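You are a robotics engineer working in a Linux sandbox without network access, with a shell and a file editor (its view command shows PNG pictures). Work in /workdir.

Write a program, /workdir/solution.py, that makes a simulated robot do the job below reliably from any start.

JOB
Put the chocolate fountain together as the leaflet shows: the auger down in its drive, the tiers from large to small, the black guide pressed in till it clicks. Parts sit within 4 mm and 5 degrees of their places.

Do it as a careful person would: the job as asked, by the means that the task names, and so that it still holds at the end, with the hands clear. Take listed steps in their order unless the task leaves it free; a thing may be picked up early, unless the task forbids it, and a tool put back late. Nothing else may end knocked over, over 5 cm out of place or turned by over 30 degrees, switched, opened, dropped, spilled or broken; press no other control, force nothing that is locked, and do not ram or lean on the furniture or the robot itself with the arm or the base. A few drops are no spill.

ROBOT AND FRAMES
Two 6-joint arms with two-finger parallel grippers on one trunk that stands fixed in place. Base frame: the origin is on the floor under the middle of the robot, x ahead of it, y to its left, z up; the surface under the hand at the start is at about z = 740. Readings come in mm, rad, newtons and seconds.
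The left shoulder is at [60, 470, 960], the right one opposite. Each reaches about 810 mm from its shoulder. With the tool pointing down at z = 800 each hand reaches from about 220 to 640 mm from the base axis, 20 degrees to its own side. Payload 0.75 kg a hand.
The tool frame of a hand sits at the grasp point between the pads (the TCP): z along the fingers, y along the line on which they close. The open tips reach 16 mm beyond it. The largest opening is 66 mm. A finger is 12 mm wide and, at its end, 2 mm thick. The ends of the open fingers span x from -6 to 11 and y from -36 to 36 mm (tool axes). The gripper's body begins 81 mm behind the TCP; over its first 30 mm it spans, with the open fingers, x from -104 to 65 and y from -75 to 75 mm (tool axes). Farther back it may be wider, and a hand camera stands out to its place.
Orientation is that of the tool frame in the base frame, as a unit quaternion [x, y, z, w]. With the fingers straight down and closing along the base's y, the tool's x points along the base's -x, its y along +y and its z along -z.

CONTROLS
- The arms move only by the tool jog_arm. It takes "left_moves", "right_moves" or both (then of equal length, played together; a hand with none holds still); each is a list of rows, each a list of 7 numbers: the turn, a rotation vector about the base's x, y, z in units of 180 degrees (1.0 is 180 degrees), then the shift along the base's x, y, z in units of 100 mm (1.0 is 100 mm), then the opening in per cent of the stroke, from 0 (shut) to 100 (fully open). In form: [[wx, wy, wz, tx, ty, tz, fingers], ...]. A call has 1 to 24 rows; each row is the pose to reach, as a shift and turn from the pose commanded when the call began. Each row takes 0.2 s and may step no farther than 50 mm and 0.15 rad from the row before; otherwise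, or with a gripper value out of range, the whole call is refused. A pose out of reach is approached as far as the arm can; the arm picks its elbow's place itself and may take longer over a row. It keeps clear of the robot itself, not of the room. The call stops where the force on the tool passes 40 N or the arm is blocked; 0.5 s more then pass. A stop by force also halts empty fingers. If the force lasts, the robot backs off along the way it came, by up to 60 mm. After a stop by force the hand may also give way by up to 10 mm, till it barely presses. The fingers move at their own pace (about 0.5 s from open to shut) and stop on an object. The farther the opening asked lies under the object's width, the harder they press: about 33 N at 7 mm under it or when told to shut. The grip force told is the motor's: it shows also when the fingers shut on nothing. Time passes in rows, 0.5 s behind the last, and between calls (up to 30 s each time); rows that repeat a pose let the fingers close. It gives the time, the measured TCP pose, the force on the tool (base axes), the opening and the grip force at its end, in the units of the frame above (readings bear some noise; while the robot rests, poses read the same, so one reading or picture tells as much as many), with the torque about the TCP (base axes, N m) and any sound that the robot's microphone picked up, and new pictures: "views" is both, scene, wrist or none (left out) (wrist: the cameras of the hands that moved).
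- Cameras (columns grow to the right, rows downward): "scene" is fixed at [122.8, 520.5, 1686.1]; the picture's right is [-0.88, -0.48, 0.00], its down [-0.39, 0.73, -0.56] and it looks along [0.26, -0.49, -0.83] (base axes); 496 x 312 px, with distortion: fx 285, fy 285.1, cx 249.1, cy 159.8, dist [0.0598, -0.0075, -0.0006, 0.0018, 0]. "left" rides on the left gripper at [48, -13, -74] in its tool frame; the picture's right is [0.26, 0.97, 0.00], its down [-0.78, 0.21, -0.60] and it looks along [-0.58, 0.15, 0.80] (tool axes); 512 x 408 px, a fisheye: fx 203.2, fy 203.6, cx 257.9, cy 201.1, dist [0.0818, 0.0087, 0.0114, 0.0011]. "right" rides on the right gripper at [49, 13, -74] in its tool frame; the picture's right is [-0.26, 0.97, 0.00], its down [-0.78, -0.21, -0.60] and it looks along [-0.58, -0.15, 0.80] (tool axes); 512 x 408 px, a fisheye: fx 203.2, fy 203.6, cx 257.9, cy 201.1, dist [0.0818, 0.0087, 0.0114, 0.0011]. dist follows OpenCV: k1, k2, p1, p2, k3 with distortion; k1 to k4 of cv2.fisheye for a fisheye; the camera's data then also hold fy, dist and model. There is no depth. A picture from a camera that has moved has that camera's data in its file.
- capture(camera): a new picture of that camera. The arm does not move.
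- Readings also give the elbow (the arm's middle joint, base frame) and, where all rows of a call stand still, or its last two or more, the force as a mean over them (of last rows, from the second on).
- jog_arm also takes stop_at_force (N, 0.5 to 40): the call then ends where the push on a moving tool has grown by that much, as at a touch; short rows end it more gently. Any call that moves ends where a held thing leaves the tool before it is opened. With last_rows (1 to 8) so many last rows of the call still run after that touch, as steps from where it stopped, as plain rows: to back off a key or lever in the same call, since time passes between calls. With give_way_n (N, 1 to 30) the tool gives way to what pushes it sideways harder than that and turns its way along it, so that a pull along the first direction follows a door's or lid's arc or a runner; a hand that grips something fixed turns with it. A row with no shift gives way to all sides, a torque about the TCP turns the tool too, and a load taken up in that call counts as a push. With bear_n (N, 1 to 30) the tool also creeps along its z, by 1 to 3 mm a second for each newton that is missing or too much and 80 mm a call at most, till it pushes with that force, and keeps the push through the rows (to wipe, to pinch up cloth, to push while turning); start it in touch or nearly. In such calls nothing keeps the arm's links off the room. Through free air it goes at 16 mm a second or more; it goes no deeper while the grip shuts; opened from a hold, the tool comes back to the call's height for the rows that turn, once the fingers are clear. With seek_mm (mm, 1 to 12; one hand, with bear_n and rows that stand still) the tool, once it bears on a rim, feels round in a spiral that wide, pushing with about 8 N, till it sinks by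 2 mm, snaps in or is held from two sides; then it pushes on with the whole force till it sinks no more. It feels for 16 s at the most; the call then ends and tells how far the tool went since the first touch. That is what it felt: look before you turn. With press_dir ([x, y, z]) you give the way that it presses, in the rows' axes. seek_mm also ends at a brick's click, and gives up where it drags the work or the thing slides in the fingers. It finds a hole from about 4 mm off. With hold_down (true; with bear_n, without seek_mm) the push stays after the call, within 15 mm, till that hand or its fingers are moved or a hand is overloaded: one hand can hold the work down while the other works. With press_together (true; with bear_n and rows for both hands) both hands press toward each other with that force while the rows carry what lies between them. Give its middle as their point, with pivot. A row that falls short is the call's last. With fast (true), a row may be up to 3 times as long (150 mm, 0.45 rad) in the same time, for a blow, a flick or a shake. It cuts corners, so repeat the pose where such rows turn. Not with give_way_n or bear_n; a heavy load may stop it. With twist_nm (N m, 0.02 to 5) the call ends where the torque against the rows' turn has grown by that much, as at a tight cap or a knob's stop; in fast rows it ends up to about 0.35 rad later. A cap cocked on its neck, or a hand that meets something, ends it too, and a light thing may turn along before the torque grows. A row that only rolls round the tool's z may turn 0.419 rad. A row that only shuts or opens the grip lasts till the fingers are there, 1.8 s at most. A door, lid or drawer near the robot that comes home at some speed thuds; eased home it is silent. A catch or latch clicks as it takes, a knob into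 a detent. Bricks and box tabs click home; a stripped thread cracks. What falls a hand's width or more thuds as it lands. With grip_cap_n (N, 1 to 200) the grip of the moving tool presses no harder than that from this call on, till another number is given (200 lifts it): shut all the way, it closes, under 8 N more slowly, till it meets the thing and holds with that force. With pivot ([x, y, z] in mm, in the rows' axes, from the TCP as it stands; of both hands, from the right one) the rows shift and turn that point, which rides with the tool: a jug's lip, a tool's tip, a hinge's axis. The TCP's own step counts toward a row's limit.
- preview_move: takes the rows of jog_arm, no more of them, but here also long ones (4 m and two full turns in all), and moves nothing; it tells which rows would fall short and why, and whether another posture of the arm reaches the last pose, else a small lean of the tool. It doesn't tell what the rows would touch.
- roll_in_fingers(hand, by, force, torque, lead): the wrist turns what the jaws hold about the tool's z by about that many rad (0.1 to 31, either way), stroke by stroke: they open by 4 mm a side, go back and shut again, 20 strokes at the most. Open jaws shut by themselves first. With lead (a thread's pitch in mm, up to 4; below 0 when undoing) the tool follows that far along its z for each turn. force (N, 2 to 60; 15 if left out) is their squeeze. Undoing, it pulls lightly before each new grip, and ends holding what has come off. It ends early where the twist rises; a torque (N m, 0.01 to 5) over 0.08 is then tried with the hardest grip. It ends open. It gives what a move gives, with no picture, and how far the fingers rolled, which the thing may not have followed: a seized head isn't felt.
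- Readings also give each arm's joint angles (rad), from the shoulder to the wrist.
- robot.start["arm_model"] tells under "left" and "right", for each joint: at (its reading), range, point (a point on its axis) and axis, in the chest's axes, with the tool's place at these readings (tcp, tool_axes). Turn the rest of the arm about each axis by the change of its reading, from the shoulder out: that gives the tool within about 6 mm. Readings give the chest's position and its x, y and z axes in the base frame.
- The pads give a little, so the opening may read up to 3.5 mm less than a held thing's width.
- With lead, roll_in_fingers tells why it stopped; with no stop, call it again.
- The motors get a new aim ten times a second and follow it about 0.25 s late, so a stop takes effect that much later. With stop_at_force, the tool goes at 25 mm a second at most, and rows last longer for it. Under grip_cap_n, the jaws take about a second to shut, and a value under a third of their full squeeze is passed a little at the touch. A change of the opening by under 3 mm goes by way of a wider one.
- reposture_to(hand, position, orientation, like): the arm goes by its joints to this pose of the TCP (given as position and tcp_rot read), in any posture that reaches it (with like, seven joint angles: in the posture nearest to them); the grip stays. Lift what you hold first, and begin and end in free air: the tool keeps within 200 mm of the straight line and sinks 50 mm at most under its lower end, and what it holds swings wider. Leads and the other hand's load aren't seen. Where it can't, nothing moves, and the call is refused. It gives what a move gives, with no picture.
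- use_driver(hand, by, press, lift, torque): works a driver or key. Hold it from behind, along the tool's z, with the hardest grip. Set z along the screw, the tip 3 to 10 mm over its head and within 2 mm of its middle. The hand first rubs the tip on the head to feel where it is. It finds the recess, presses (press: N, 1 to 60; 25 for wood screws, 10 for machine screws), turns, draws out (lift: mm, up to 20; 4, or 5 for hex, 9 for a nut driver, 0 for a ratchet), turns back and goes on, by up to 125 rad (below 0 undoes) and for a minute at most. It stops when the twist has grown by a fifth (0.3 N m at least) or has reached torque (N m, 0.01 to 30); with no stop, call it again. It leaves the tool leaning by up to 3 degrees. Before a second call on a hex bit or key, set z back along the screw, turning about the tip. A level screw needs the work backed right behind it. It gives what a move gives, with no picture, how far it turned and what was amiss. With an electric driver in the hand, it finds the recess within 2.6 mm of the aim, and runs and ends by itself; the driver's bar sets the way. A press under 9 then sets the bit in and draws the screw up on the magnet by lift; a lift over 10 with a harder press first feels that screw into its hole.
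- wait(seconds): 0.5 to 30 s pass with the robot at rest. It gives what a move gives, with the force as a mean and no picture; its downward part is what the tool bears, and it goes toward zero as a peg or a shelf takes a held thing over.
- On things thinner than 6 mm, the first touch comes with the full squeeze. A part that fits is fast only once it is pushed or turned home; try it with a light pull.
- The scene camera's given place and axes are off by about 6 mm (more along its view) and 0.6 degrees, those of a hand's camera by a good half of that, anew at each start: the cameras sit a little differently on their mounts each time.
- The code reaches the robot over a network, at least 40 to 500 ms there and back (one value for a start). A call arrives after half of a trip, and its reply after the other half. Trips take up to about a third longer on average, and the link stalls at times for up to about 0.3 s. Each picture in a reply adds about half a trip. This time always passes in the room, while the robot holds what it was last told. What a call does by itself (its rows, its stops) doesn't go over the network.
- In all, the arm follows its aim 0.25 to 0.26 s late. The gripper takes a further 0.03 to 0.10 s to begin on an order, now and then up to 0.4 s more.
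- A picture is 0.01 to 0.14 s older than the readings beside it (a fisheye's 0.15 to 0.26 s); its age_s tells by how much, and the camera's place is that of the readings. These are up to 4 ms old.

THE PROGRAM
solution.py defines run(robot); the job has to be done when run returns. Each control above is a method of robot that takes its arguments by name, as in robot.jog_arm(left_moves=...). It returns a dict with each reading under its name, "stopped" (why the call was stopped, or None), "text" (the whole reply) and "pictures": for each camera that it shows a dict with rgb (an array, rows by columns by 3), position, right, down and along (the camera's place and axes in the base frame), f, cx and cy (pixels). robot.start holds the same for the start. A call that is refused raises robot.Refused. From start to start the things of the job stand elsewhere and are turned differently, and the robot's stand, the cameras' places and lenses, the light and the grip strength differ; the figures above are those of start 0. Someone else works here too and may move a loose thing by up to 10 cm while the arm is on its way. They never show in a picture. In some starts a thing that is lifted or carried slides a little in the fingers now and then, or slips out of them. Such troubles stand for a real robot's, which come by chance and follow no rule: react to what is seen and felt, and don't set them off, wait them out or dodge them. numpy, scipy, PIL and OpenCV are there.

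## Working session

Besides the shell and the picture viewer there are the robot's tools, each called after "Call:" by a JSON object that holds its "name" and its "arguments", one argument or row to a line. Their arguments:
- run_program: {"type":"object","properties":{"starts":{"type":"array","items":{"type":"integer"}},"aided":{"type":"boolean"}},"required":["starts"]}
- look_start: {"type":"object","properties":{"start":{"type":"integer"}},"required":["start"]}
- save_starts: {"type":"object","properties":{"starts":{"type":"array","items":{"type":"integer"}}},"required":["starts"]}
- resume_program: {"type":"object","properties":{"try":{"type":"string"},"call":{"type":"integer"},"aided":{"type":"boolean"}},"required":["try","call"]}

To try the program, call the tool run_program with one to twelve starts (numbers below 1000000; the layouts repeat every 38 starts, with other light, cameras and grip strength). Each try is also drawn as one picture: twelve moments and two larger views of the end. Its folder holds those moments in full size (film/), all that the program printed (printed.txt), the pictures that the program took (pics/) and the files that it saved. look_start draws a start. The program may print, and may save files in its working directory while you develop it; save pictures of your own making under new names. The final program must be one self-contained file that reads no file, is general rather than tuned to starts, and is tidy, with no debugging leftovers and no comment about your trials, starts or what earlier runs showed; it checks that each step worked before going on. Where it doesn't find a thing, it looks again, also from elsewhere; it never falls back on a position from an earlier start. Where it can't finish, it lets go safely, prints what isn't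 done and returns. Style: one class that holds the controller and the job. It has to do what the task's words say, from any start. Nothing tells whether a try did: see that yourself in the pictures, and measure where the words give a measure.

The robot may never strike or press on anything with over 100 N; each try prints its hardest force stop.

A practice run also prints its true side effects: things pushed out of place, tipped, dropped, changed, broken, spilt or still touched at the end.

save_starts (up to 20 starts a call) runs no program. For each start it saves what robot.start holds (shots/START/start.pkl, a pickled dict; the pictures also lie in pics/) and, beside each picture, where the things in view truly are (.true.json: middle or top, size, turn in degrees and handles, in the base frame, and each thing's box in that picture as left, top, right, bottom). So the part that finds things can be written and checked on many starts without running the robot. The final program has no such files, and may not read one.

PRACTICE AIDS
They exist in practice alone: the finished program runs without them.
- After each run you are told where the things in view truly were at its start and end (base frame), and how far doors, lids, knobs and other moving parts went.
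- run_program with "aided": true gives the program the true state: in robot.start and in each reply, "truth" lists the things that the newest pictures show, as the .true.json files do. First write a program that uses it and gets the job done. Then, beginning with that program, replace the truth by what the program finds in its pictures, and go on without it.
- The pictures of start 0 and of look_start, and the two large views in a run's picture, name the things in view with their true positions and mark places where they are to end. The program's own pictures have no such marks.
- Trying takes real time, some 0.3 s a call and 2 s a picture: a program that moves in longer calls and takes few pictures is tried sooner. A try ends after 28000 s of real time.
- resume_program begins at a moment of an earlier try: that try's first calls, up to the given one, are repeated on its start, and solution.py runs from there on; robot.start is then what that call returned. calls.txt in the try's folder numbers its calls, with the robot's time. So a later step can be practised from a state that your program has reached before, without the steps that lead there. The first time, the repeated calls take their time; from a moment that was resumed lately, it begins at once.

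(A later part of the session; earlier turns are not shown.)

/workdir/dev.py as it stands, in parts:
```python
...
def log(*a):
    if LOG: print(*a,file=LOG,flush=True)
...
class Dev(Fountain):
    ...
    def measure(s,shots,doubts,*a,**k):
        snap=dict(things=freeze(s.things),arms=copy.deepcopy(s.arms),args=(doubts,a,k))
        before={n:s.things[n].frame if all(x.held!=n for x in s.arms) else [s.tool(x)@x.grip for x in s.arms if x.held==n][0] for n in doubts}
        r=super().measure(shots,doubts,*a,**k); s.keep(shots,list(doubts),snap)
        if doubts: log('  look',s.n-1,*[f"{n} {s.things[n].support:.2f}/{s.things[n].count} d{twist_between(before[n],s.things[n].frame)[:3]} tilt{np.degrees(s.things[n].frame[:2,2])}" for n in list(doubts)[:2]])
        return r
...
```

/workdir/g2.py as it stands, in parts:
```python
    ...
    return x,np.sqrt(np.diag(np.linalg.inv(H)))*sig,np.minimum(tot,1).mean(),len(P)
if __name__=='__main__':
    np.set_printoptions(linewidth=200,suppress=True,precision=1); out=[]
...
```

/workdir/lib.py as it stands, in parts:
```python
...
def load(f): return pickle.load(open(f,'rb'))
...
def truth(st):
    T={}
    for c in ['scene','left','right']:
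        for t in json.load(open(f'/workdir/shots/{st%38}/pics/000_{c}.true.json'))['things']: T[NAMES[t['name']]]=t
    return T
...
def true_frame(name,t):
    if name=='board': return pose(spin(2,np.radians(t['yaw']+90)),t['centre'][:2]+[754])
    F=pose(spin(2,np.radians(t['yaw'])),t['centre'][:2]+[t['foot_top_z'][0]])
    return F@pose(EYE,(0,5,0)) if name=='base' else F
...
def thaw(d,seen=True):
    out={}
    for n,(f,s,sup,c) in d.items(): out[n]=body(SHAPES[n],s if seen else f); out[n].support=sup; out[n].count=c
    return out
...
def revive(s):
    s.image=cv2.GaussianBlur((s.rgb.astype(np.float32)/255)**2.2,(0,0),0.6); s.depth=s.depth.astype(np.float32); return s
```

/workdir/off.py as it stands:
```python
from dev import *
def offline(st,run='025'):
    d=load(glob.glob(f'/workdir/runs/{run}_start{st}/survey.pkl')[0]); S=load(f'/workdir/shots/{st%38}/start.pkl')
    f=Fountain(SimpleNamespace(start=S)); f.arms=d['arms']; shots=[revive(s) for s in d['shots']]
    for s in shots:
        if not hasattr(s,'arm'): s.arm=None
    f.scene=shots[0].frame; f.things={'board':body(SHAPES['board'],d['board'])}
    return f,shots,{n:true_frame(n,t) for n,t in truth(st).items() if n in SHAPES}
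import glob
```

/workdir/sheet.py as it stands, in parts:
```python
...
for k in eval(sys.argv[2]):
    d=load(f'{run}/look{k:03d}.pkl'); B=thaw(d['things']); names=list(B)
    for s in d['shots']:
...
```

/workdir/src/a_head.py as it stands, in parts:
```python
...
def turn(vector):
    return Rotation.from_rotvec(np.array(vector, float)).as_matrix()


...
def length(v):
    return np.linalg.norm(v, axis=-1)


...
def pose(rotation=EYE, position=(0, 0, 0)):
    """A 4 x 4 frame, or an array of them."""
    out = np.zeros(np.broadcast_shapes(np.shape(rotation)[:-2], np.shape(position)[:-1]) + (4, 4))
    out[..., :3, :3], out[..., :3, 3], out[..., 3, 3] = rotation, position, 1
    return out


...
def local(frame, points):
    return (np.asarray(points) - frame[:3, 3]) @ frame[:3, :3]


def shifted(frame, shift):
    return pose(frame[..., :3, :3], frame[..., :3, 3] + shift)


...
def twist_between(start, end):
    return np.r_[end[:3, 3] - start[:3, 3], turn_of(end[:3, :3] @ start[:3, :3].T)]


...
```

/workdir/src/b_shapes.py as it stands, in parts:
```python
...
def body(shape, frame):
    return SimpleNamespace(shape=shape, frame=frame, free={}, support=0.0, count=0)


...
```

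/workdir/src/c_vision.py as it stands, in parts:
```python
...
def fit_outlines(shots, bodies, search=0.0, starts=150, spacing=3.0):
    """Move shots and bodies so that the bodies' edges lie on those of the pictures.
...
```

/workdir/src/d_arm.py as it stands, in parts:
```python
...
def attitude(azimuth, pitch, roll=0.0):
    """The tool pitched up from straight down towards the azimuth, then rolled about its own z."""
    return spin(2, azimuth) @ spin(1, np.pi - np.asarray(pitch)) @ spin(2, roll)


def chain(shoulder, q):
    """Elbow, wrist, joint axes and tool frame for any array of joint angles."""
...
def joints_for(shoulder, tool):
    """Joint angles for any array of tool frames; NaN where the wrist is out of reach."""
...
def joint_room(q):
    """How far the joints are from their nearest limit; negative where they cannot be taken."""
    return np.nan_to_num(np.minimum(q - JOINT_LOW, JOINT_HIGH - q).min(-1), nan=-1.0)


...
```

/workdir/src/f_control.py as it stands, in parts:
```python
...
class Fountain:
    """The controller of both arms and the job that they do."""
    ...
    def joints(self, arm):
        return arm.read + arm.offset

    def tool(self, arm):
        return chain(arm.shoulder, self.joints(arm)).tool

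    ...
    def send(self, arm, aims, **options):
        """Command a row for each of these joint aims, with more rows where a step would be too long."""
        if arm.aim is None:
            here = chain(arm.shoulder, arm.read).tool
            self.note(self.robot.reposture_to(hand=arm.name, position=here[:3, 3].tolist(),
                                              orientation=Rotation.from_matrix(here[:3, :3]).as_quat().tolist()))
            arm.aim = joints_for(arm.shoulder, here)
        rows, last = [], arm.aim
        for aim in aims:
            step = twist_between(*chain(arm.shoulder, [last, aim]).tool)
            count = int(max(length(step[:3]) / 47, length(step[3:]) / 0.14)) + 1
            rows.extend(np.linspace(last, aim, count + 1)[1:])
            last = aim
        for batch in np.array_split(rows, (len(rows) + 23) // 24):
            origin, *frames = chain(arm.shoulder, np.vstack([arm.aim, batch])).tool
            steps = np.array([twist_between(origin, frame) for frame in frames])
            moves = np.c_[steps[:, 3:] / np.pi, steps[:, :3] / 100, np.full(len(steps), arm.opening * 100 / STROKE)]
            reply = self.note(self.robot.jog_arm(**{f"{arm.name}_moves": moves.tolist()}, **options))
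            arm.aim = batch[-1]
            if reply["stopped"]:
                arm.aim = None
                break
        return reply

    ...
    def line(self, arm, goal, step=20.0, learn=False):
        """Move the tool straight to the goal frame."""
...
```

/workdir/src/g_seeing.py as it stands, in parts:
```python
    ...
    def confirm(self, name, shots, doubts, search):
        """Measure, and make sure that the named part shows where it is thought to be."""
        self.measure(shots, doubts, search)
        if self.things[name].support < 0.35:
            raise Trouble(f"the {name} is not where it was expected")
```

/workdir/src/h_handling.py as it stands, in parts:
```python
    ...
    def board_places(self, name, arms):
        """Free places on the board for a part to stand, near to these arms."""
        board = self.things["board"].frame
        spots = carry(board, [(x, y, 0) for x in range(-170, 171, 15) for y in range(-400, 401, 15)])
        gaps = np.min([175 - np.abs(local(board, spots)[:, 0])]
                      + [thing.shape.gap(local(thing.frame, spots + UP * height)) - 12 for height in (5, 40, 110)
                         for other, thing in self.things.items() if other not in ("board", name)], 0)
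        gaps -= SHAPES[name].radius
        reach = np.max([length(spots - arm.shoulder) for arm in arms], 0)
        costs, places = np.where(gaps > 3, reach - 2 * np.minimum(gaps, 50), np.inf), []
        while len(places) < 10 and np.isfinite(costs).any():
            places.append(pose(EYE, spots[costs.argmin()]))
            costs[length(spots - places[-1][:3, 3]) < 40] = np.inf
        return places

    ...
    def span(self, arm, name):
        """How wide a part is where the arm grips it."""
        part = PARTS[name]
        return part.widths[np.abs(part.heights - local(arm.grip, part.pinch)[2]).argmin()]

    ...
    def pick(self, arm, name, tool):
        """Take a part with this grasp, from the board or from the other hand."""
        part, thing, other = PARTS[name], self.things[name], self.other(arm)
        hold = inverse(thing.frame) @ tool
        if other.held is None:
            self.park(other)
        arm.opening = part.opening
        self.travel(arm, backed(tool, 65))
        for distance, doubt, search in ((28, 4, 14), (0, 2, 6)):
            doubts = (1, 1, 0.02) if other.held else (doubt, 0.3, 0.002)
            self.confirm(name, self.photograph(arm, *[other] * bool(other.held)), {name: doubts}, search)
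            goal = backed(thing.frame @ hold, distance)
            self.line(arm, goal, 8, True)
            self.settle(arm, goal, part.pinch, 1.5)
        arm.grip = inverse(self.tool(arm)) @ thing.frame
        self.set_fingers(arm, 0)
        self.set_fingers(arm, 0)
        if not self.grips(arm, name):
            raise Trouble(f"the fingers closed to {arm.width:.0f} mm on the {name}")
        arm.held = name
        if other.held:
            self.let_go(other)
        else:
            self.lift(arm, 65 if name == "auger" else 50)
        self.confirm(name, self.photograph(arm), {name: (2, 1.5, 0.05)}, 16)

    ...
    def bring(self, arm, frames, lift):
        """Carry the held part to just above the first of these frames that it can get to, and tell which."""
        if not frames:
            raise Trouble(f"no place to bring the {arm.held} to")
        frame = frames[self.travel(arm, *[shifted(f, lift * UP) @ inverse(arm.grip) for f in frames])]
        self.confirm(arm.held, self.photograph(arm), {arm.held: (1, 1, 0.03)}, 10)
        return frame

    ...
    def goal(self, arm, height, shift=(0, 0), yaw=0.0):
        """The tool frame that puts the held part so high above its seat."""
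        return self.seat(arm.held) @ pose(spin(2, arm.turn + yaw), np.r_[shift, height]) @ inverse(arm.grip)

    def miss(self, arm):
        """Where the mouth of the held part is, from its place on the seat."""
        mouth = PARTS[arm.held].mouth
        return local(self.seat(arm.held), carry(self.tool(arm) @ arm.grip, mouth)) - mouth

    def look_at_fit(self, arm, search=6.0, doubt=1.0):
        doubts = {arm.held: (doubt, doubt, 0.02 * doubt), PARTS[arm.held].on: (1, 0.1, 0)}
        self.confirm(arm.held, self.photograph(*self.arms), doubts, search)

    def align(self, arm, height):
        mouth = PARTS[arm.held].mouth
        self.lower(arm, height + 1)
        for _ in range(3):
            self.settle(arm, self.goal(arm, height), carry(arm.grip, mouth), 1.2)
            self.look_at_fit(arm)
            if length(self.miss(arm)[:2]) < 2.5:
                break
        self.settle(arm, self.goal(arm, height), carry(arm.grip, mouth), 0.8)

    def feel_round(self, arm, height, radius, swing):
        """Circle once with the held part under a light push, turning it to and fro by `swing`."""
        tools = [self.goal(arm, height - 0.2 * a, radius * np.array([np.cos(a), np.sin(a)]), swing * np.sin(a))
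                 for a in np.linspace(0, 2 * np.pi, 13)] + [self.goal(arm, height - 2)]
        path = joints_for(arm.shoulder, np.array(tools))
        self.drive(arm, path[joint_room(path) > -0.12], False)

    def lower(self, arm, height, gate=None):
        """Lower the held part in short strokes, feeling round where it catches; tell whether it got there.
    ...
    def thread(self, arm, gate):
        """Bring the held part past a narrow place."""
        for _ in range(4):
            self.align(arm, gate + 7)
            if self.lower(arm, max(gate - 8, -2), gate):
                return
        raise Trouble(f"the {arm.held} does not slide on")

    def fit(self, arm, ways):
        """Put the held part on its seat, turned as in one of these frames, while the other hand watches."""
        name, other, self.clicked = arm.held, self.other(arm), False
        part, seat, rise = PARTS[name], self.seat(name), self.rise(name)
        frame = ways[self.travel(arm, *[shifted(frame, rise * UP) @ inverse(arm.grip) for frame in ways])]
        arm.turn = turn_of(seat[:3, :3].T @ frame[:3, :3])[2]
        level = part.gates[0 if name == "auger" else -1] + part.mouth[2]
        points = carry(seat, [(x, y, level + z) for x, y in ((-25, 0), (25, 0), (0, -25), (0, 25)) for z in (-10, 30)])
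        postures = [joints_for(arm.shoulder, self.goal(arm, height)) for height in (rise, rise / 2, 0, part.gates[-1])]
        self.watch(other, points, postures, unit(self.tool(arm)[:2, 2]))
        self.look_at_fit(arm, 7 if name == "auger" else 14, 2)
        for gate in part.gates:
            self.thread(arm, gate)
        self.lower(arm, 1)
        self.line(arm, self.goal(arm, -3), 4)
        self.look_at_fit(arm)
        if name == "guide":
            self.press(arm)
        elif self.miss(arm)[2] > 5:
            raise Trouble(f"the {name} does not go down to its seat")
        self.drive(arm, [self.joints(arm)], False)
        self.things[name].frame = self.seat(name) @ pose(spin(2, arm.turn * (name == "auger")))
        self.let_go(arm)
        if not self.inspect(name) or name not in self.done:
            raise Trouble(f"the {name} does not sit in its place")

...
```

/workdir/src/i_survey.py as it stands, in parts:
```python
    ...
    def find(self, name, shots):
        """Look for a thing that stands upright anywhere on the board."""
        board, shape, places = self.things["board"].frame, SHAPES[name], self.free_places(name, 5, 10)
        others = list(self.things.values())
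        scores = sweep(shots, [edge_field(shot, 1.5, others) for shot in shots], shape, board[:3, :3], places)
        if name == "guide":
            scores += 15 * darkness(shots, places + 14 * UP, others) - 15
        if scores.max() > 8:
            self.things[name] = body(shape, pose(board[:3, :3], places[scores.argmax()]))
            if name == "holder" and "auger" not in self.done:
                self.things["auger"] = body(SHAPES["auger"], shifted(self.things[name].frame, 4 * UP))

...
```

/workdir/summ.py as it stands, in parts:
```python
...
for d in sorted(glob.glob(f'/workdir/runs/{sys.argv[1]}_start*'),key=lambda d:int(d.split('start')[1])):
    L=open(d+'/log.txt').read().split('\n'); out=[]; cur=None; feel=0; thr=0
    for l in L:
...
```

View /workdir/v/a.png

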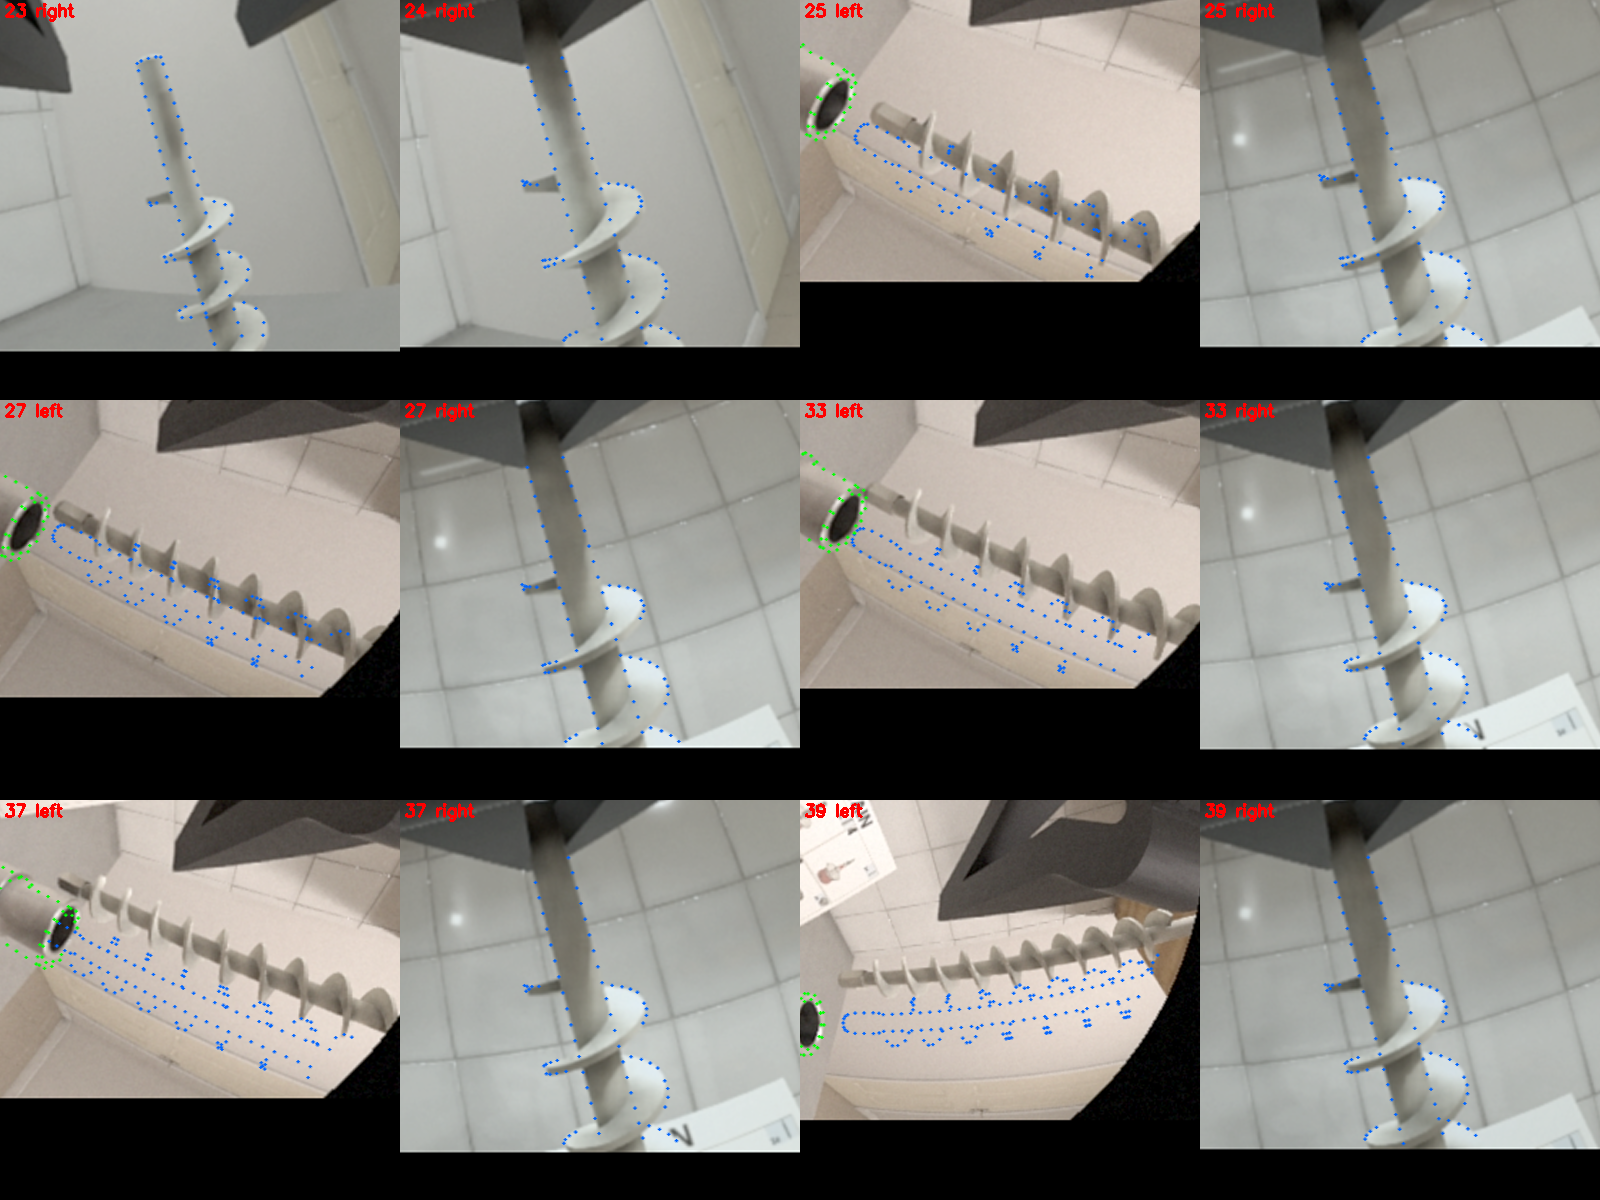

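```bash
cd /workdir && cat >> off.py <<'E'
def replay(path):
    d=load(path); f=Fountain.__new__(Fountain); b=d['before']; f.arms=b['arms']; f.things=thaw(b['things'],False); f.done=['base']; f.scene=np.eye(4)
    shots=[revive(s) for s in d['shots']]
    for s in shots: s.arm=s.arm and [a for a in f.arms if a.name==s.arm.name][0]
    return f,shots,b['args'],d
E
cat > t2.py <<'E'
from off import *
import sys
for run in sorted(glob.glob('runs/026_start*')+glob.glob('runs/024_start*')):
    L=open(run+'/log.txt').read(); ks=[int(k) for k in re.findall(r'fit #\d+  auger.*\n.*\n  look (\d+)',L)][:3]
    if run.endswith('16'): ks+=[27,33,37]
    for k in ks:
        out=[]
        for doubt,search,starts in (((2,2,.04),7,150),((1.5,1,.05),24,150),((1.5,1,.05),24,400)):
            f,shots,args,d=replay(f'{run}/look{k:03d}.pkl')
            import lib; lib.fit_outlines.__defaults__=(0.,starts,3.)
            r=f.measure(shots,{'auger':doubt,'column':(1,.1,0)},search); A=f.things['auger']; tip=local(f.things['column'].frame,A.frame[:3,3])
            if not out: t0=tip
            out.append(f"{A.support:.2f} {r.score:.0f} {tip-t0}")
        print(run[5:],k,*out,sep=' | ')
E
python t2.py
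```

```text
024_start1 | 38 | 0.72 750 [0. 0. 0.] | 0.72 747 [0. 0. 0.] | 0.72 748 [0. 0. 0.]
024_start10 | 28 | 0.72 502 [0. 0. 0.] | 0.72 501 [ 0.1 -0.   0. ] | 0.72 502 [-0.1 -0.2  0.1]
024_start11 | 25 | 0.66 704 [0. 0. 0.] | 0.65 694 [-0.1  0.1  0. ] | 0.65 696 [-0.1  0.1  0. ]
024_start12 | 25 | 0.71 682 [0. 0. 0.] | 0.71 681 [-0.  -0.1 -0.1] | 0.71 680 [-0.  -0.1 -0.1]
024_start13 | 26 | 0.65 634 [0. 0. 0.] | 0.65 633 [ 0.7 -0.  -0.2] | 0.64 632 [0.8 0.2 0.1]
024_start13 | 37 | 0.59 584 [0. 0. 0.] | 0.60 587 [ 0.2 -0.   0. ] | 0.59 585 [ 0.1 -0.   0. ]
024_start14 | 29 | 0.64 622 [0. 0. 0.] | 0.63 616 [-0.   0.   0.1] | 0.64 619 [0.  0.  0.1]
024_start15 | 24 | 0.66 771 [0. 0. 0.] | 0.68 780 [ 0.2 -0.4 -0.1] | 0.67 777 [ 0.2 -0.4 -0.1]
024_start38 | 29 | 0.70 637 [0. 0. 0.] | 0.71 641 [-0.  -0.5 -0.1] | 0.71 641 [ 0.  -0.8 -0.1]
024_start6 | 25 | 0.55 500 [0. 0. 0.] | 0.65 655 [ 0.9  5.1 -7.4] | 0.67 631 [ 0.8  5.1 -7.4]
024_start8 | 26 | 0.65 871 [0. 0. 0.] | 0.65 871 [-0.1  0.2 -0.1] | 0.65 869 [-0.1  0.2 -0.1]
024_start9 | 26 | 0.72 802 [0. 0. 0.] | 0.72 802 [-0. -0.  0.] | 0.71 801 [-0. -0.  0.]
026_start16 | 25 | 0.55 764 [0. 0. 0.] | 0.74 820 [-11.5   1.    3.5] | 0.75 822 [-11.5   0.9   3.5]
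026_start16 | 39 | 0.28 533 [0. 0. 0.] | 0.44 582 [-11.8  -8.5  -1.9] | 0.42 579 [-12.9  -7.   -2.4]
026_start16 | 41 | 0.39 665 [0. 0. 0.] | 0.38 664 [-16.6  -5.6   4.5] | 0.44 676 [-21.1  -9.4   7.1]
026_start16 | 27 | 0.51 738 [0. 0. 0.] | 0.71 826 [-9.6 -0.2 -2.7] | 0.71 826 [-9.4 -0.4 -2.7]
026_start16 | 33 | 0.46 737 [0. 0. 0.] | 0.49 759 [-12.5  -1.7  -1.1] | 0.49 758 [-12.5  -1.7  -1.2]
026_start16 | 37 | 0.38 645 [0. 0. 0.] | 0.47 665 [-23.7  -4.6  10.3] | 0.46 661 [-24.3  -3.9  10. ]
026_start17 | 30 | 0.73 758 [0. 0. 0.] | 0.73 752 [-0.1  0.   0. ] | 0.73 751 [-0. -0.  0.]
026_start18 | 29 | 0.72 838 [0. 0. 0.] | 0.72 842 [-0.  0.  0.] | 0.72 841 [-0.   0.1  0. ]
026_start19 | 25 | 0.60 609 [0. 0. 0.] | 0.66 622 [-3.2 -6.2  7.1] | 0.66 621 [-3.1 -6.   6.7]
026_start19 | 32 | 0.67 868 [0. 0. 0.] | 0.67 868 [0.  0.1 0. ] | 0.67 868 [0.  0.1 0. ]
026_start19 | 37 | 0.66 948 [0. 0. 0.] | 0.66 943 [ 0.  0. -0.] | 0.66 941 [ 0.  0. -0.]
026_start21 | 25 | 0.64 756 [0. 0. 0.] | 0.64 758 [0.  0.1 0. ] | 0.64 757 [-0.   0.1  0. ]
026_start22 | 40 | 0.68 500 [0. 0. 0.] | 0.67 500 [-1.2 -0.7  0.2] | 0.67 498 [-0.2 -0.   0. ]
026_start23 | 26 | 0.64 661 [0. 0. 0.] | 0.64 657 [0.1 0.1 0. ] | 0.64 659 [-0.  -0.1 -0. ]
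026_start23 | 31 | 0.65 748 [0. 0. 0.] | 0.66 751 [-0.1 -0.1  0. ] | 0.65 747 [-0.1 -0.1 -0. ]
026_start24 | 29 | 0.59 771 [0. 0. 0.] | 0.59 771 [-0.1  0.3 -0.1] | 0.58 769 [-0.3  1.3 -0.4]
026_start25 | 25 | 0.60 698 [0. 0. 0.] | 0.61 702 [1.2 1.2 0.2] | 0.63 705 [2.6 2.5 0.7]
026_start25 | 30 | 0.64 685 [0. 0. 0.] | 0.65 688 [1.6 1.2 0.3] | 0.65 689 [1.5 1.2 0.3]
026_start26 | 34 | 0.70 641 [0. 0. 0.] | 0.71 645 [ 0.2 -0.1 -0. ] | 0.70 643 [ 0.1 -0.1  0. ]
026_start27 | 25 | 0.54 761 [0. 0. 0.] | 0.61 785 [-2.2 -1.1  3.1] | 0.61 787 [-2.2 -1.2  3.1]
026_start27 | 30 | 0.60 791 [0. 0. 0.] | 0.58 784 [0.6 0.2 0.5] | 0.57 783 [0.6 0.2 0.5]
026_start4 | 29 | 0.66 759 [0. 0. 0.] | 0.66 759 [-0.   0.1 -0. ] | 0.66 757 [-0.  0. -0.]
```

```bash
cd /workdir && for s in 17 18 21 22 23 24 25 26 27 19; do echo "== $s $(grep -m1 'SEATED auger' runs/026_start$s/log.txt | grep -o "'yaw.*") base $(python -c "
from lib import *
print(truth($s)['base']['yaw'])")"; sed -n '/pick.*auger/,/SEATED auger/p' runs/026_start$s/log.txt | awk '/^thread/{g=$3} /^fit/{g=0} /^    ->/{gsub(/[][]/," "); if($5<28||$2==14) printf "%s:%s(%s,%s,%s) ",g,$2,$3,$4,$5} /recover|TROUBLE/{printf "\n%s ",$1}' | cut -c1-420 | head -4; echo; done
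```

```text
== 17 'yaw': -27.0} base -95.0
13:6(-0.4,0.8,27.1) 13:4(0.2,3.3,21.8) 13:6(2.6,1.8,13.5) 13:14(2.2,0.9,13.5) 13:14(-0.1,-0.7,3.1) 13:4(1.8,-0.3,2.8) 13:1(1.2,-0.5,3.) 

== 18 'yaw': -7.0} base -72.0
13:6(-1.6,0.7,26.1) 13:4(-0.1,2.2,21.4) 13:6(2.2,2.2,17.4) 13:14(3.,2.5,17.3) 13:14(1.4,2.4,8.3) 13:5(2.,1.8,7.8) 13:14(1.2,2.4,6.7) 13:14(1.5,2.7,6.3) 13:13(2.6,2.4,5.2) 13:5(2.1,1.9,5.1) 13:1(2.6,0.1,4.8) 

== 21 'yaw': -33.0} base 19.0
13:5(-2.2,-1.4,17.4) 13:6(1.6,-0.8,12.4) 13:14(1.9,0.9,12.4) 13:11(1.7,0.9,7.1) 13:4(1.8,0.7,6.9) 13:14(0.1,0.,1.9) 13:4(0.5,0.3,2.1) 13:1(-0.8,-0.8,2.1) 

== 22 'yaw': 63.0} base -177.0
13:6(-1.2,0.5,22.8) 13:6(-2.5,2.,14.9) 13:14(-4.5,3.4,14.6) 13:14(-2.7,0.4,4.) 13:4(-4.3,1.9,4.2) 13:1(-1.4,1.4,3.9) 

== 23 'yaw': -40.0} base -109.0
13:6(2.7,-0.1,19.7) 13:6(-0.7,1.4,14.3) 13:14(-2.4,1.7,13.8) 13:13(-2.8,1.3,12.9) 
recover 
TROUBLE 
recover 13:6(1.3,0.1,23.5) 13:6(-0.6,2.,14.7) 13:14(-0.8,0.7,5.8) 13:4(-0.7,2.,5.8) 13:5(-1.6,2.1,5.5) 13:1(-1.6,1.7,4.5) 

== 24 'yaw': 30.0} base -89.0
13:5(0.6,0.4,22.) 13:6(3.7,2.2,14.2) 13:14(2.6,1.1,14.5) 13:14(0.5,0.2,7.4) 13:4(1.7,1.2,3.9) 13:4(3.4,2.5,3.8) 13:1(3.5,0.1,4.) 

== 25 'yaw': 26.0} base -99.0
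13:6(-0.3,-0.6,23.9) 13:6(0.3,5.1,17.6) 13:14(-0.2,1.9,7.6) 13:4(-1.2,3.8,7.7) 13:14(-1.6,3.7,7.2) 13:13(-1.2,4.7,6.8) 
recover 162.5:14(0.3,-0.2,164.9) 162.5:14(-0.5,0.3,164.8) 162.5:14(0.4,0.2,164.9) 162.5:14(-0.4,-0.9,164.1) 162.5:14(0.1,-0.4,163.9) 162.5:14(-1.6,0.,164.2) 162.5:14(1.6,0.1,151.6) 13:6(2.4,0.2,22.9) 13:6(1.9,-1.3,2.5) 13:4(-0.7,2.7,2.) 13:1(0.2,1.1,1.6) 

== 26 'yaw': -89.0} base -98.0
13:6(-2.1,-0.3,23.) 13:6(-0.7,2.,13.5) 13:14(0.7,4.7,13.1) 13:14(0.8,3.1,11.3) 13:4(0.4,2.2,11.) 13:14(0.1,1.3,2.6) 13:4(-0.1,3.3,2.5) 13:1(-0.6,1.2,3.2) 

== 27 'yaw': -113.0} base 119.0
180:14(1.2,-0.7,174.8) 13:6(-1.,-0.6,23.2) 13:6(0.7,-2.5,13.2) 13:14(2.3,-1.7,13.) 13:14(2.3,-0.6,12.6) 
recover 13:6(-1.1,-0.8,21.4) 13:6(0.9,-1.6,13.4) 13:14(1.3,-0.8,13.3) 13:14(0.7,-0.7,10.5) 13:4(1.4,-1.3,10.1) 13:14(-0.1,2.,2.9) 13:4(0.4,-1.3,2.8) 13:1(0.9,1.,3.3) 

== 19  base -88.0
13:6(-0.3,0.2,27.) 13:4(0.1,0.4,20.5) 13:6(-1.8,2.,13.3) 13:14(-3.3,0.5,13.) 
recover 13:6(0.,0.8,20.4) 13:6(-0.3,3.2,13.6) 13:14(-2.2,0.5,13.2) 
recover 13:6(0.6,-0.5,25.8) 13:4(0.6,-0.4,21.6) 13:6(-1.8,1.6,13.8) 13:14(-3.3,0.5,13.6) 
recover 13:5(0.5,-0.8,22.5) 13:6(-1.3,-0.4,13.6) 13:14(-3.,-0.4,13.6) 
```

```bash
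cd /workdir && cat > ed.py <<'E'
def sub(f,a,b,n=1):
    f='/workdir/src/'+[x for x in __import__('os').listdir('/workdir/src') if x.startswith(f+'_')][0] if len(f)==1 else f
    s=open(f).read(); assert a in s,(f,a); open(f,'w').write(s.replace(a,b) if n==0 else s.replace(a,b,n))
def between(f,a,b,new):
    f='/workdir/src/'+[x for x in __import__('os').listdir('/workdir/src') if x.startswith(f+'_')][0] if len(f)==1 else f
    s=open(f).read(); i=s.index(a); j=s.index(b,i+1) if b else len(s); open(f,'w').write(s[:i]+new+s[j:])
E
python - <<'E'
from ed import *
sub('i','body(SHAPES["auger"], shifted(self.things[name].frame, 4 * UP))','body(SHAPES["auger"], self.things[name].frame @ AUGER_IN_HOLDER)')
sub('b','KNOB =','AUGER_IN_HOLDER = pose(turn(-np.pi / 2 * UP), 4 * UP)\nKNOB =')
between('f','        rows, last = [], arm.aim','        for batch in','''        rows, pending = [arm.aim], list(aims)[::-1]
        while pending:
            step = twist_between(*chain(arm.shoulder, [rows[-1], pending[-1]]).tool)
            count = int(max(length(step[:3]) / 47, length(step[3:]) / 0.14)) + 1
            if count == 1:
                rows.append(pending.pop())
            else:
                pending.extend(np.linspace(pending[-1], rows[-1], count + 1)[1:-1])
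''')
sub('f','np.array_split(rows, (len(rows) + 23) // 24)','np.array_split(rows[1:], (len(rows) + 22) // 24)')
sub('h','''        self.drive(arm, path[joint_room(path) > -0.12], False)''','''        near = np.abs(np.nan_to_num(path) - self.joints(arm)).max(-1) < 1
        self.drive(arm, np.vstack([self.joints(arm), path[near & (joint_room(path) > -0.12)]]), False)''')
between('h','    def look_at_fit','    def align','''    def look_at_fit(self, arm, widely=False):
        """Measure the held part and the one it goes on with both hands; search widely if it is not where it was."""
        name, shots = arm.held, self.photograph(*self.arms)
        under = {PARTS[name].on: (1, 0.1, 0)}
        if not widely:
            self.measure(shots, {name: (1, 1, 0.02), **under}, 6)
        if widely or self.things[name].support < 0.55:
            self.confirm(name, shots, {name: (1.8, 1.5, 0.05), **under}, 22)

''')
sub('h','self.look_at_fit(arm, 7 if name == "auger" else 14, 2)','self.look_at_fit(arm, True)')
sub('h','''        self.confirm(name, self.photograph(arm), {name: (2, 1.5, 0.05)}, 16)''','''        self.confirm(name, self.photograph(arm), {name: (2, 1.5, 0.015 if name == "auger" else 0.05)}, 16)''')
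sub('h','{arm.held: (1, 1, 0.03)}, 10)','{arm.held: (1, 1, 0.015)}, 10)')
sub('h','''            if self.lower(arm, max(gate - 8, -2), gate):
                return
''','''            if self.lower(arm, max(gate - 8, -2), gate):
                return
            self.line(arm, self.goal(arm, self.miss(arm)[2] + 8), 4)
            self.look_at_fit(arm, True)
''')
sub('h','''        gaps = np.min([175 - np.abs(local(board, spots)[:, 0])]
                      + [thing.shape.gap(local(thing.frame, spots + UP * height)) - 12 for height in (5, 40, 110)
                         for other, thing in self.things.items() if other not in ("board", name)], 0)
        gaps -= SHAPES[name].radius
''','''        gaps = np.min([thing.shape.gap(local(thing.frame, spots + UP * height)) for height in (5, 40, 110)
                       for other, thing in self.things.items() if other not in ("board", name)], 0) - SHAPES[name].radius
''')
sub('h','[(x, y, 0) for x in range(-170, 171, 15) for y in range(-400, 401, 15)]','[(x, y, 0) for x in range(-140, 141, 10) for y in range(-380, 381, 10)]')
sub('h','np.where(gaps > 3, reach - 2 * np.minimum(gaps, 50), np.inf)','np.where(gaps > 12, reach - 2 * np.minimum(gaps, 50), np.inf)')
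E
cat > mock.py <<'E'
from lib import *
import sys
class Stub:
    Refused=KeyError
    def __init__(s,S): s.start=S
    def wait(s,**k): return None
class Mock(Fountain):
    def note(s,r): return super().note(r) if r else r
    def drive(s,arm,path,learn=True,force=None):
        arm.read=np.array(path[-1]); arm.width=arm.width if arm.opening==0 else arm.opening
        if force is not None: s.clicked=True
    def set_fingers(s,arm,o,**k): arm.opening=min(o,STROKE); arm.width=arm.opening or s.span(arm,s.cur)-1.3
    def photograph(s,*a): return []
    def measure(s,*a,**k):
        for t in s.things.values(): t.support=.8
        for a in s.arms:
            if a.held: s.things[a.held].frame=s.tool(a)@a.grip
    def survey(s): pass
    def begin(s): pass
    def install(s,n): s.cur=n; r=super().install(n); s.out.append('|' if r else 'FAIL '+n); return r
    def pick(s,arm,name,tool): s.cur=name; s.out.append(name[:2]+arm.name[0].upper()); return super().pick(arm,name,tool)
    def watch(s,*a,**k):
        ok=super().watch(*a,**k)
        if not ok: s.out.append('nowatch')
        return ok
def mock(st,noise=5,seed=0,cls=Mock,edit=None):
    f=cls(Stub(load(f'/workdir/shots/{st}/start.pkl'))); f.out=[]; r=np.random.default_rng(st+100*seed); d=np.r_[r.normal(size=2)*noise,0]
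    f.things={n:body(SHAPES[n],shifted(true_frame(n,t),d)) for n,t in truth(st).items() if n in SHAPES}
    for a in f.arms: a.read=joints_for(a.shoulder,pose(attitude(0,.2),(340,a.side*160,1090)))
    if edit: edit(f)
    import io,contextlib; b=io.StringIO(); t0=time.time()
    with contextlib.redirect_stdout(b): f.run()
    print(st,*f.out,sorted(set(b.getvalue().split('\n')[:-2])) or '',round(time.time()-t0),flush=True); return f
if __name__=='__main__':
    for st in eval(sys.argv[1]): mock(st,seed=int(sys.argv[2]) if len(sys.argv)>2 else 0)
E
export OMP_NUM_THREADS=1 OPENBLAS_NUM_THREADS=1; (python mock.py "[s for s in range(0,38,2) if s!=34]" > v/m0.txt 2>&1 &  python mock.py "[s for s in range(1,38,2) if s not in(7,33)]" > v/m1.txt 2>&1; wait); sort -n v/m0.txt v/m1.txt
```

```text
0 baL baL baL baL baL baL baL FAIL basin ['basin: the fingers closed to 1 mm on the basin'] 1
1 baL baL baL baL baL baL baL FAIL basin ['basin: the fingers closed to 1 mm on the basin'] 1
2 baL baL baL baL baL baL baL FAIL basin ['basin: the fingers closed to 1 mm on the basin'] 1
3 baL baL baL baL baL baL baL FAIL basin ['basin: the fingers closed to 1 mm on the basin'] 0
4 baL baL baL baL baL baL baL FAIL basin ['basin: the fingers closed to 1 mm on the basin'] 1
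5 baL baL baL baL baL baL baL FAIL basin ['basin: the fingers closed to 1 mm on the basin'] 1
6 baL baL baL baL baL baL baL FAIL basin ['basin: the fingers closed to 1 mm on the basin'] 0
8 baL baL baL baL baL baL baL FAIL basin ['basin: the fingers closed to 1 mm on the basin'] 1
9 baL baL baL baL baL baL baL FAIL basin ['basin: the fingers closed to 1 mm on the basin'] 0
10 baL baL baL baL baL baL baL FAIL basin ['basin: the fingers closed to 1 mm on the basin'] 1
11 baL baL baL baL baL baL baL FAIL basin ['basin: the fingers closed to 1 mm on the basin'] 1
12 baL baL baL baL baL baL baL FAIL basin ['basin: the fingers closed to 1 mm on the basin'] 1
13 baL baL baL baL baL baL baL FAIL basin ['basin: the fingers closed to 1 mm on the basin'] 1
14 baL baL baL baL baL baL baL FAIL basin ['basin: the fingers closed to 1 mm on the basin'] 1
15 baL baL baL baL baL baL baL FAIL basin ['basin: the fingers closed to 1 mm on the basin'] 1
16 baL baL baL baL baL baL baL FAIL basin ['basin: the fingers closed to 1 mm on the basin'] 0
17 baL baL baL baL baL baL baL FAIL basin ['basin: the fingers closed to 1 mm on the basin'] 1
18 baL baL baL baL baL baL baL FAIL basin ['basin: the fingers closed to 1 mm on the basin'] 1
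19 baL baL baL baL baL baL baL FAIL basin ['basin: the fingers closed to 1 mm on the basin'] 0
20 baL baL baL baL baL baL baL FAIL basin ['basin: the fingers closed to 1 mm on the basin'] 1
21 baL baL baL baL baL baL baL FAIL basin ['basin: the fingers closed to 1 mm on the basin'] 0
22 baL baL baL baL baL baL baL FAIL basin ['basin: the fingers closed to 1 mm on the basin'] 0
23 baL baL baL baL baL baL baL FAIL basin ['basin: the fingers closed to 1 mm on the basin'] 1
24 baL baL baL baL baL baL baL FAIL basin ['basin: the fingers closed to 1 mm on the basin'] 1
25 baL baL baL baL baL baL baL FAIL basin ['basin: the fingers closed to 1 mm on the basin'] 1
26 baL baL baL baL baL baL baL FAIL basin ['basin: the fingers closed to 1 mm on the basin'] 1
27 baL baL baL baL baL baL baL FAIL basin ['basin: the fingers closed to 1 mm on the basin'] 1
28 baL baL baL baL baL baL baL FAIL basin ['basin: the fingers closed to 1 mm on the basin'] 0
29 baL baL baL baL baL baL baL FAIL basin ['basin: the fingers closed to 1 mm on the basin'] 0
30 baL baL baL baL baL baL baL FAIL basin ['basin: the fingers closed to 1 mm on the basin'] 1
31 baL baL baL baL baL baL baL FAIL basin ['basin: the fingers closed to 1 mm on the basin'] 1
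32 baL baL baL baL baL baL baL FAIL basin ['basin: the fingers closed to 1 mm on the basin'] 0
35 baL baL baL baL baL baL baL FAIL basin ['basin: the fingers closed to 1 mm on the basin'] 1
36 baL baL baL baL baL baL baL FAIL basin ['basin: the fingers closed to 1 mm on the basin'] 0
37 baL baL baL baL baL baL baL FAIL basin ['basin: the fingers closed to 1 mm on the basin'] 0
```

```bash
cd /workdir && grep -h '^fit' runs/02[46]_*/log.txt | awk '{w[$3]=w[$3]" "$6} END{for(k in w) print k, w[k]}' | cut -c1-200; sed -i 's/s.span(arm,s.cur)-1.3/max(s.span(arm,s.cur)-1.3,2)/' mock.py; export OMP_NUM_THREADS=1 OPENBLAS_NUM_THREADS=1; (python mock.py "[s for s in range(0,38,2) if s!=34]" > v/m0.txt 2>&1 &  python mock.py "[s for s in range(1,38,2) if s not in(7,33)]" > v/m1.txt 2>&1; wait); sort -n v/m0.txt v/m1.txt
```

```text
crown  52.4 52.8 52.0 52.1 51.3 52.8 52.3 52.1 52.7 52.2 51.2 51.7 51.4 51.1 51.4 51.3 52.8 51.1 52.7 52.6
column  37.4 36.8 36.7 37.0 37.1 35.7 36.7 35.7 37.0 36.8 36.9 37.2 37.4 37.1 36.8 36.9 36.4 37.3 36.8 36.8 36.7 37.1 36.8 36.8
guide  14.8 14.8 13.9 14.5 14.8 14.0 14.0 15.0 14.1 13.9 14.8 14.6 14.5 14.3 14.0 14.5 13.9 14.8 14.6 15.0
small  36.5 36.5 36.0 36.3 36.5 36.4 36.3 36.5 36.1 36.4 36.1 36.0 36.6 36.4 36.4 36.2 36.8 36.4 36.7 36.4
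basin  2.3 2.3 2.3 2.4 2.3 2.3 2.4 2.3 3.2 3.4 2.3 3.2 2.3 2.6 2.4 2.9 3.4 3.1 2.3 2.3 2.3 2.3 2.5 2.7 3.2 2.8
auger  6.8 6.4 6.8 6.6 6.7 6.7 6.6 6.2 6.8 6.7 6.7 6.8 4.1 4.1 4.1 6.7 6.4 6.8 6.8 6.5 6.3 5.1 4.8 4.8 4.6 4.6 4.2 6.8 4.6 4.1 6.7 6.5 4.3 4.8 4.5 4.5 6.6
large  49.3 48.4 48.3 48.8 48.4 48.6 48.4 48.6 48.9 48.4 49.0 48.4 49.0 48.4 48.6 48.8 49.0 48.7 48.6 49.0 49.0
middle  43.0 42.3 42.5 42.2 42.3 42.3 42.9 42.6 42.8 42.4 42.4 42.5 42.3 42.3 42.8 42.9 42.3 42.5 42.5 42.4
0 baL | coR | auR auL | laR laL | miL | smL | crL | guL |  12
1 baL | coR coL | auR auL | laR laL | miL | smL | crL | guL |  13
2 baL | coR | auR | laR | miL | smL | crL | guL |  5
3 baL | coL | auR auL | laR laL | miL | smL | crL | guR guL |  13
4 baL | coR | auR | laR laL | miL | smL | crL | guR guL |  5
5 baL | coR | auR | laR | miR | smL | crL | guL |  4
6 baL | coR | auR | laR | miL | smL | crL | guR |  4
8 baL | coL | auR | laR | miL | smL | crL | guL |  5
9 baL | coR | auR | laR | miR | smL | crL | guL |  3
10 baL | coR | auR | laR | miL | smL | crL | guL |  5
11 baL | coR | auR | laR | miR | smL | crL | guR |  3
12 baL | coL | auL | laR laL | miL | smL | crL | guR guL |  6
13 baL | coL | auR auL | laR laL | miL | smL | crL | guL |  7
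14 baL | coR | auR auL | laR laL | miL | smL | crL | guL |  10
15 baL | coL | auL | laL | miL | smL | crL | guL |  3
16 baL | coR | auR | laR | miR | smR | crL crR | guR |  5
17 baL | coR | auR auL | laL | miL | smL | crL | guL |  7
18 baL | coR | auR auL | laR laL | miL | smL | crL | guL |  9
19 baL | coR | auR | laR | miL | smL | crL | guL |  3
20 baL | coL | auR auL | laR laL | miL | smL | crL | guL |  11
21 baL | coR | auR | laR | miL | smL | crL | guL |  3
22 baL | coL | auR auL | laR laL | miL | smL | crL | guL |  10
23 baL | coR | auR | laR | miL | smL | crL | guL |  3
24 baL | coL | auR auL | laR laL | miL | smL | crL | guL |  11
25 baL | coR | auR | laR | miL | smL | crL | guR |  3
26 baL | coL | auL | laR laL | miL | smL | crL | guL |  4
27 baL | coR | auR | laR | miR | smL | crL | guL |  3
28 baL | coR | auR | laR | miR | smR | crL | guL |  3
29 baL | coL | auR auL | laR laL | miL | smL | crL | guL |  7
30 baL | coL | auL | laL | miL | smL | crL | guL |  5
31 baL | coL | auL | laR | miL | smL | crL | guL |  5
32 baL | coR | auR | laR | miR | smR | crL crR | guR |  6
35 baL | coR | auR | laR | miL | smL | crL | guL |  3
36 baL | coR | auR auL | laR laL | miL | smL | crL | guL |  12
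37 baL | coR | auR | laR | miL | smL | crL | guR |  4
```

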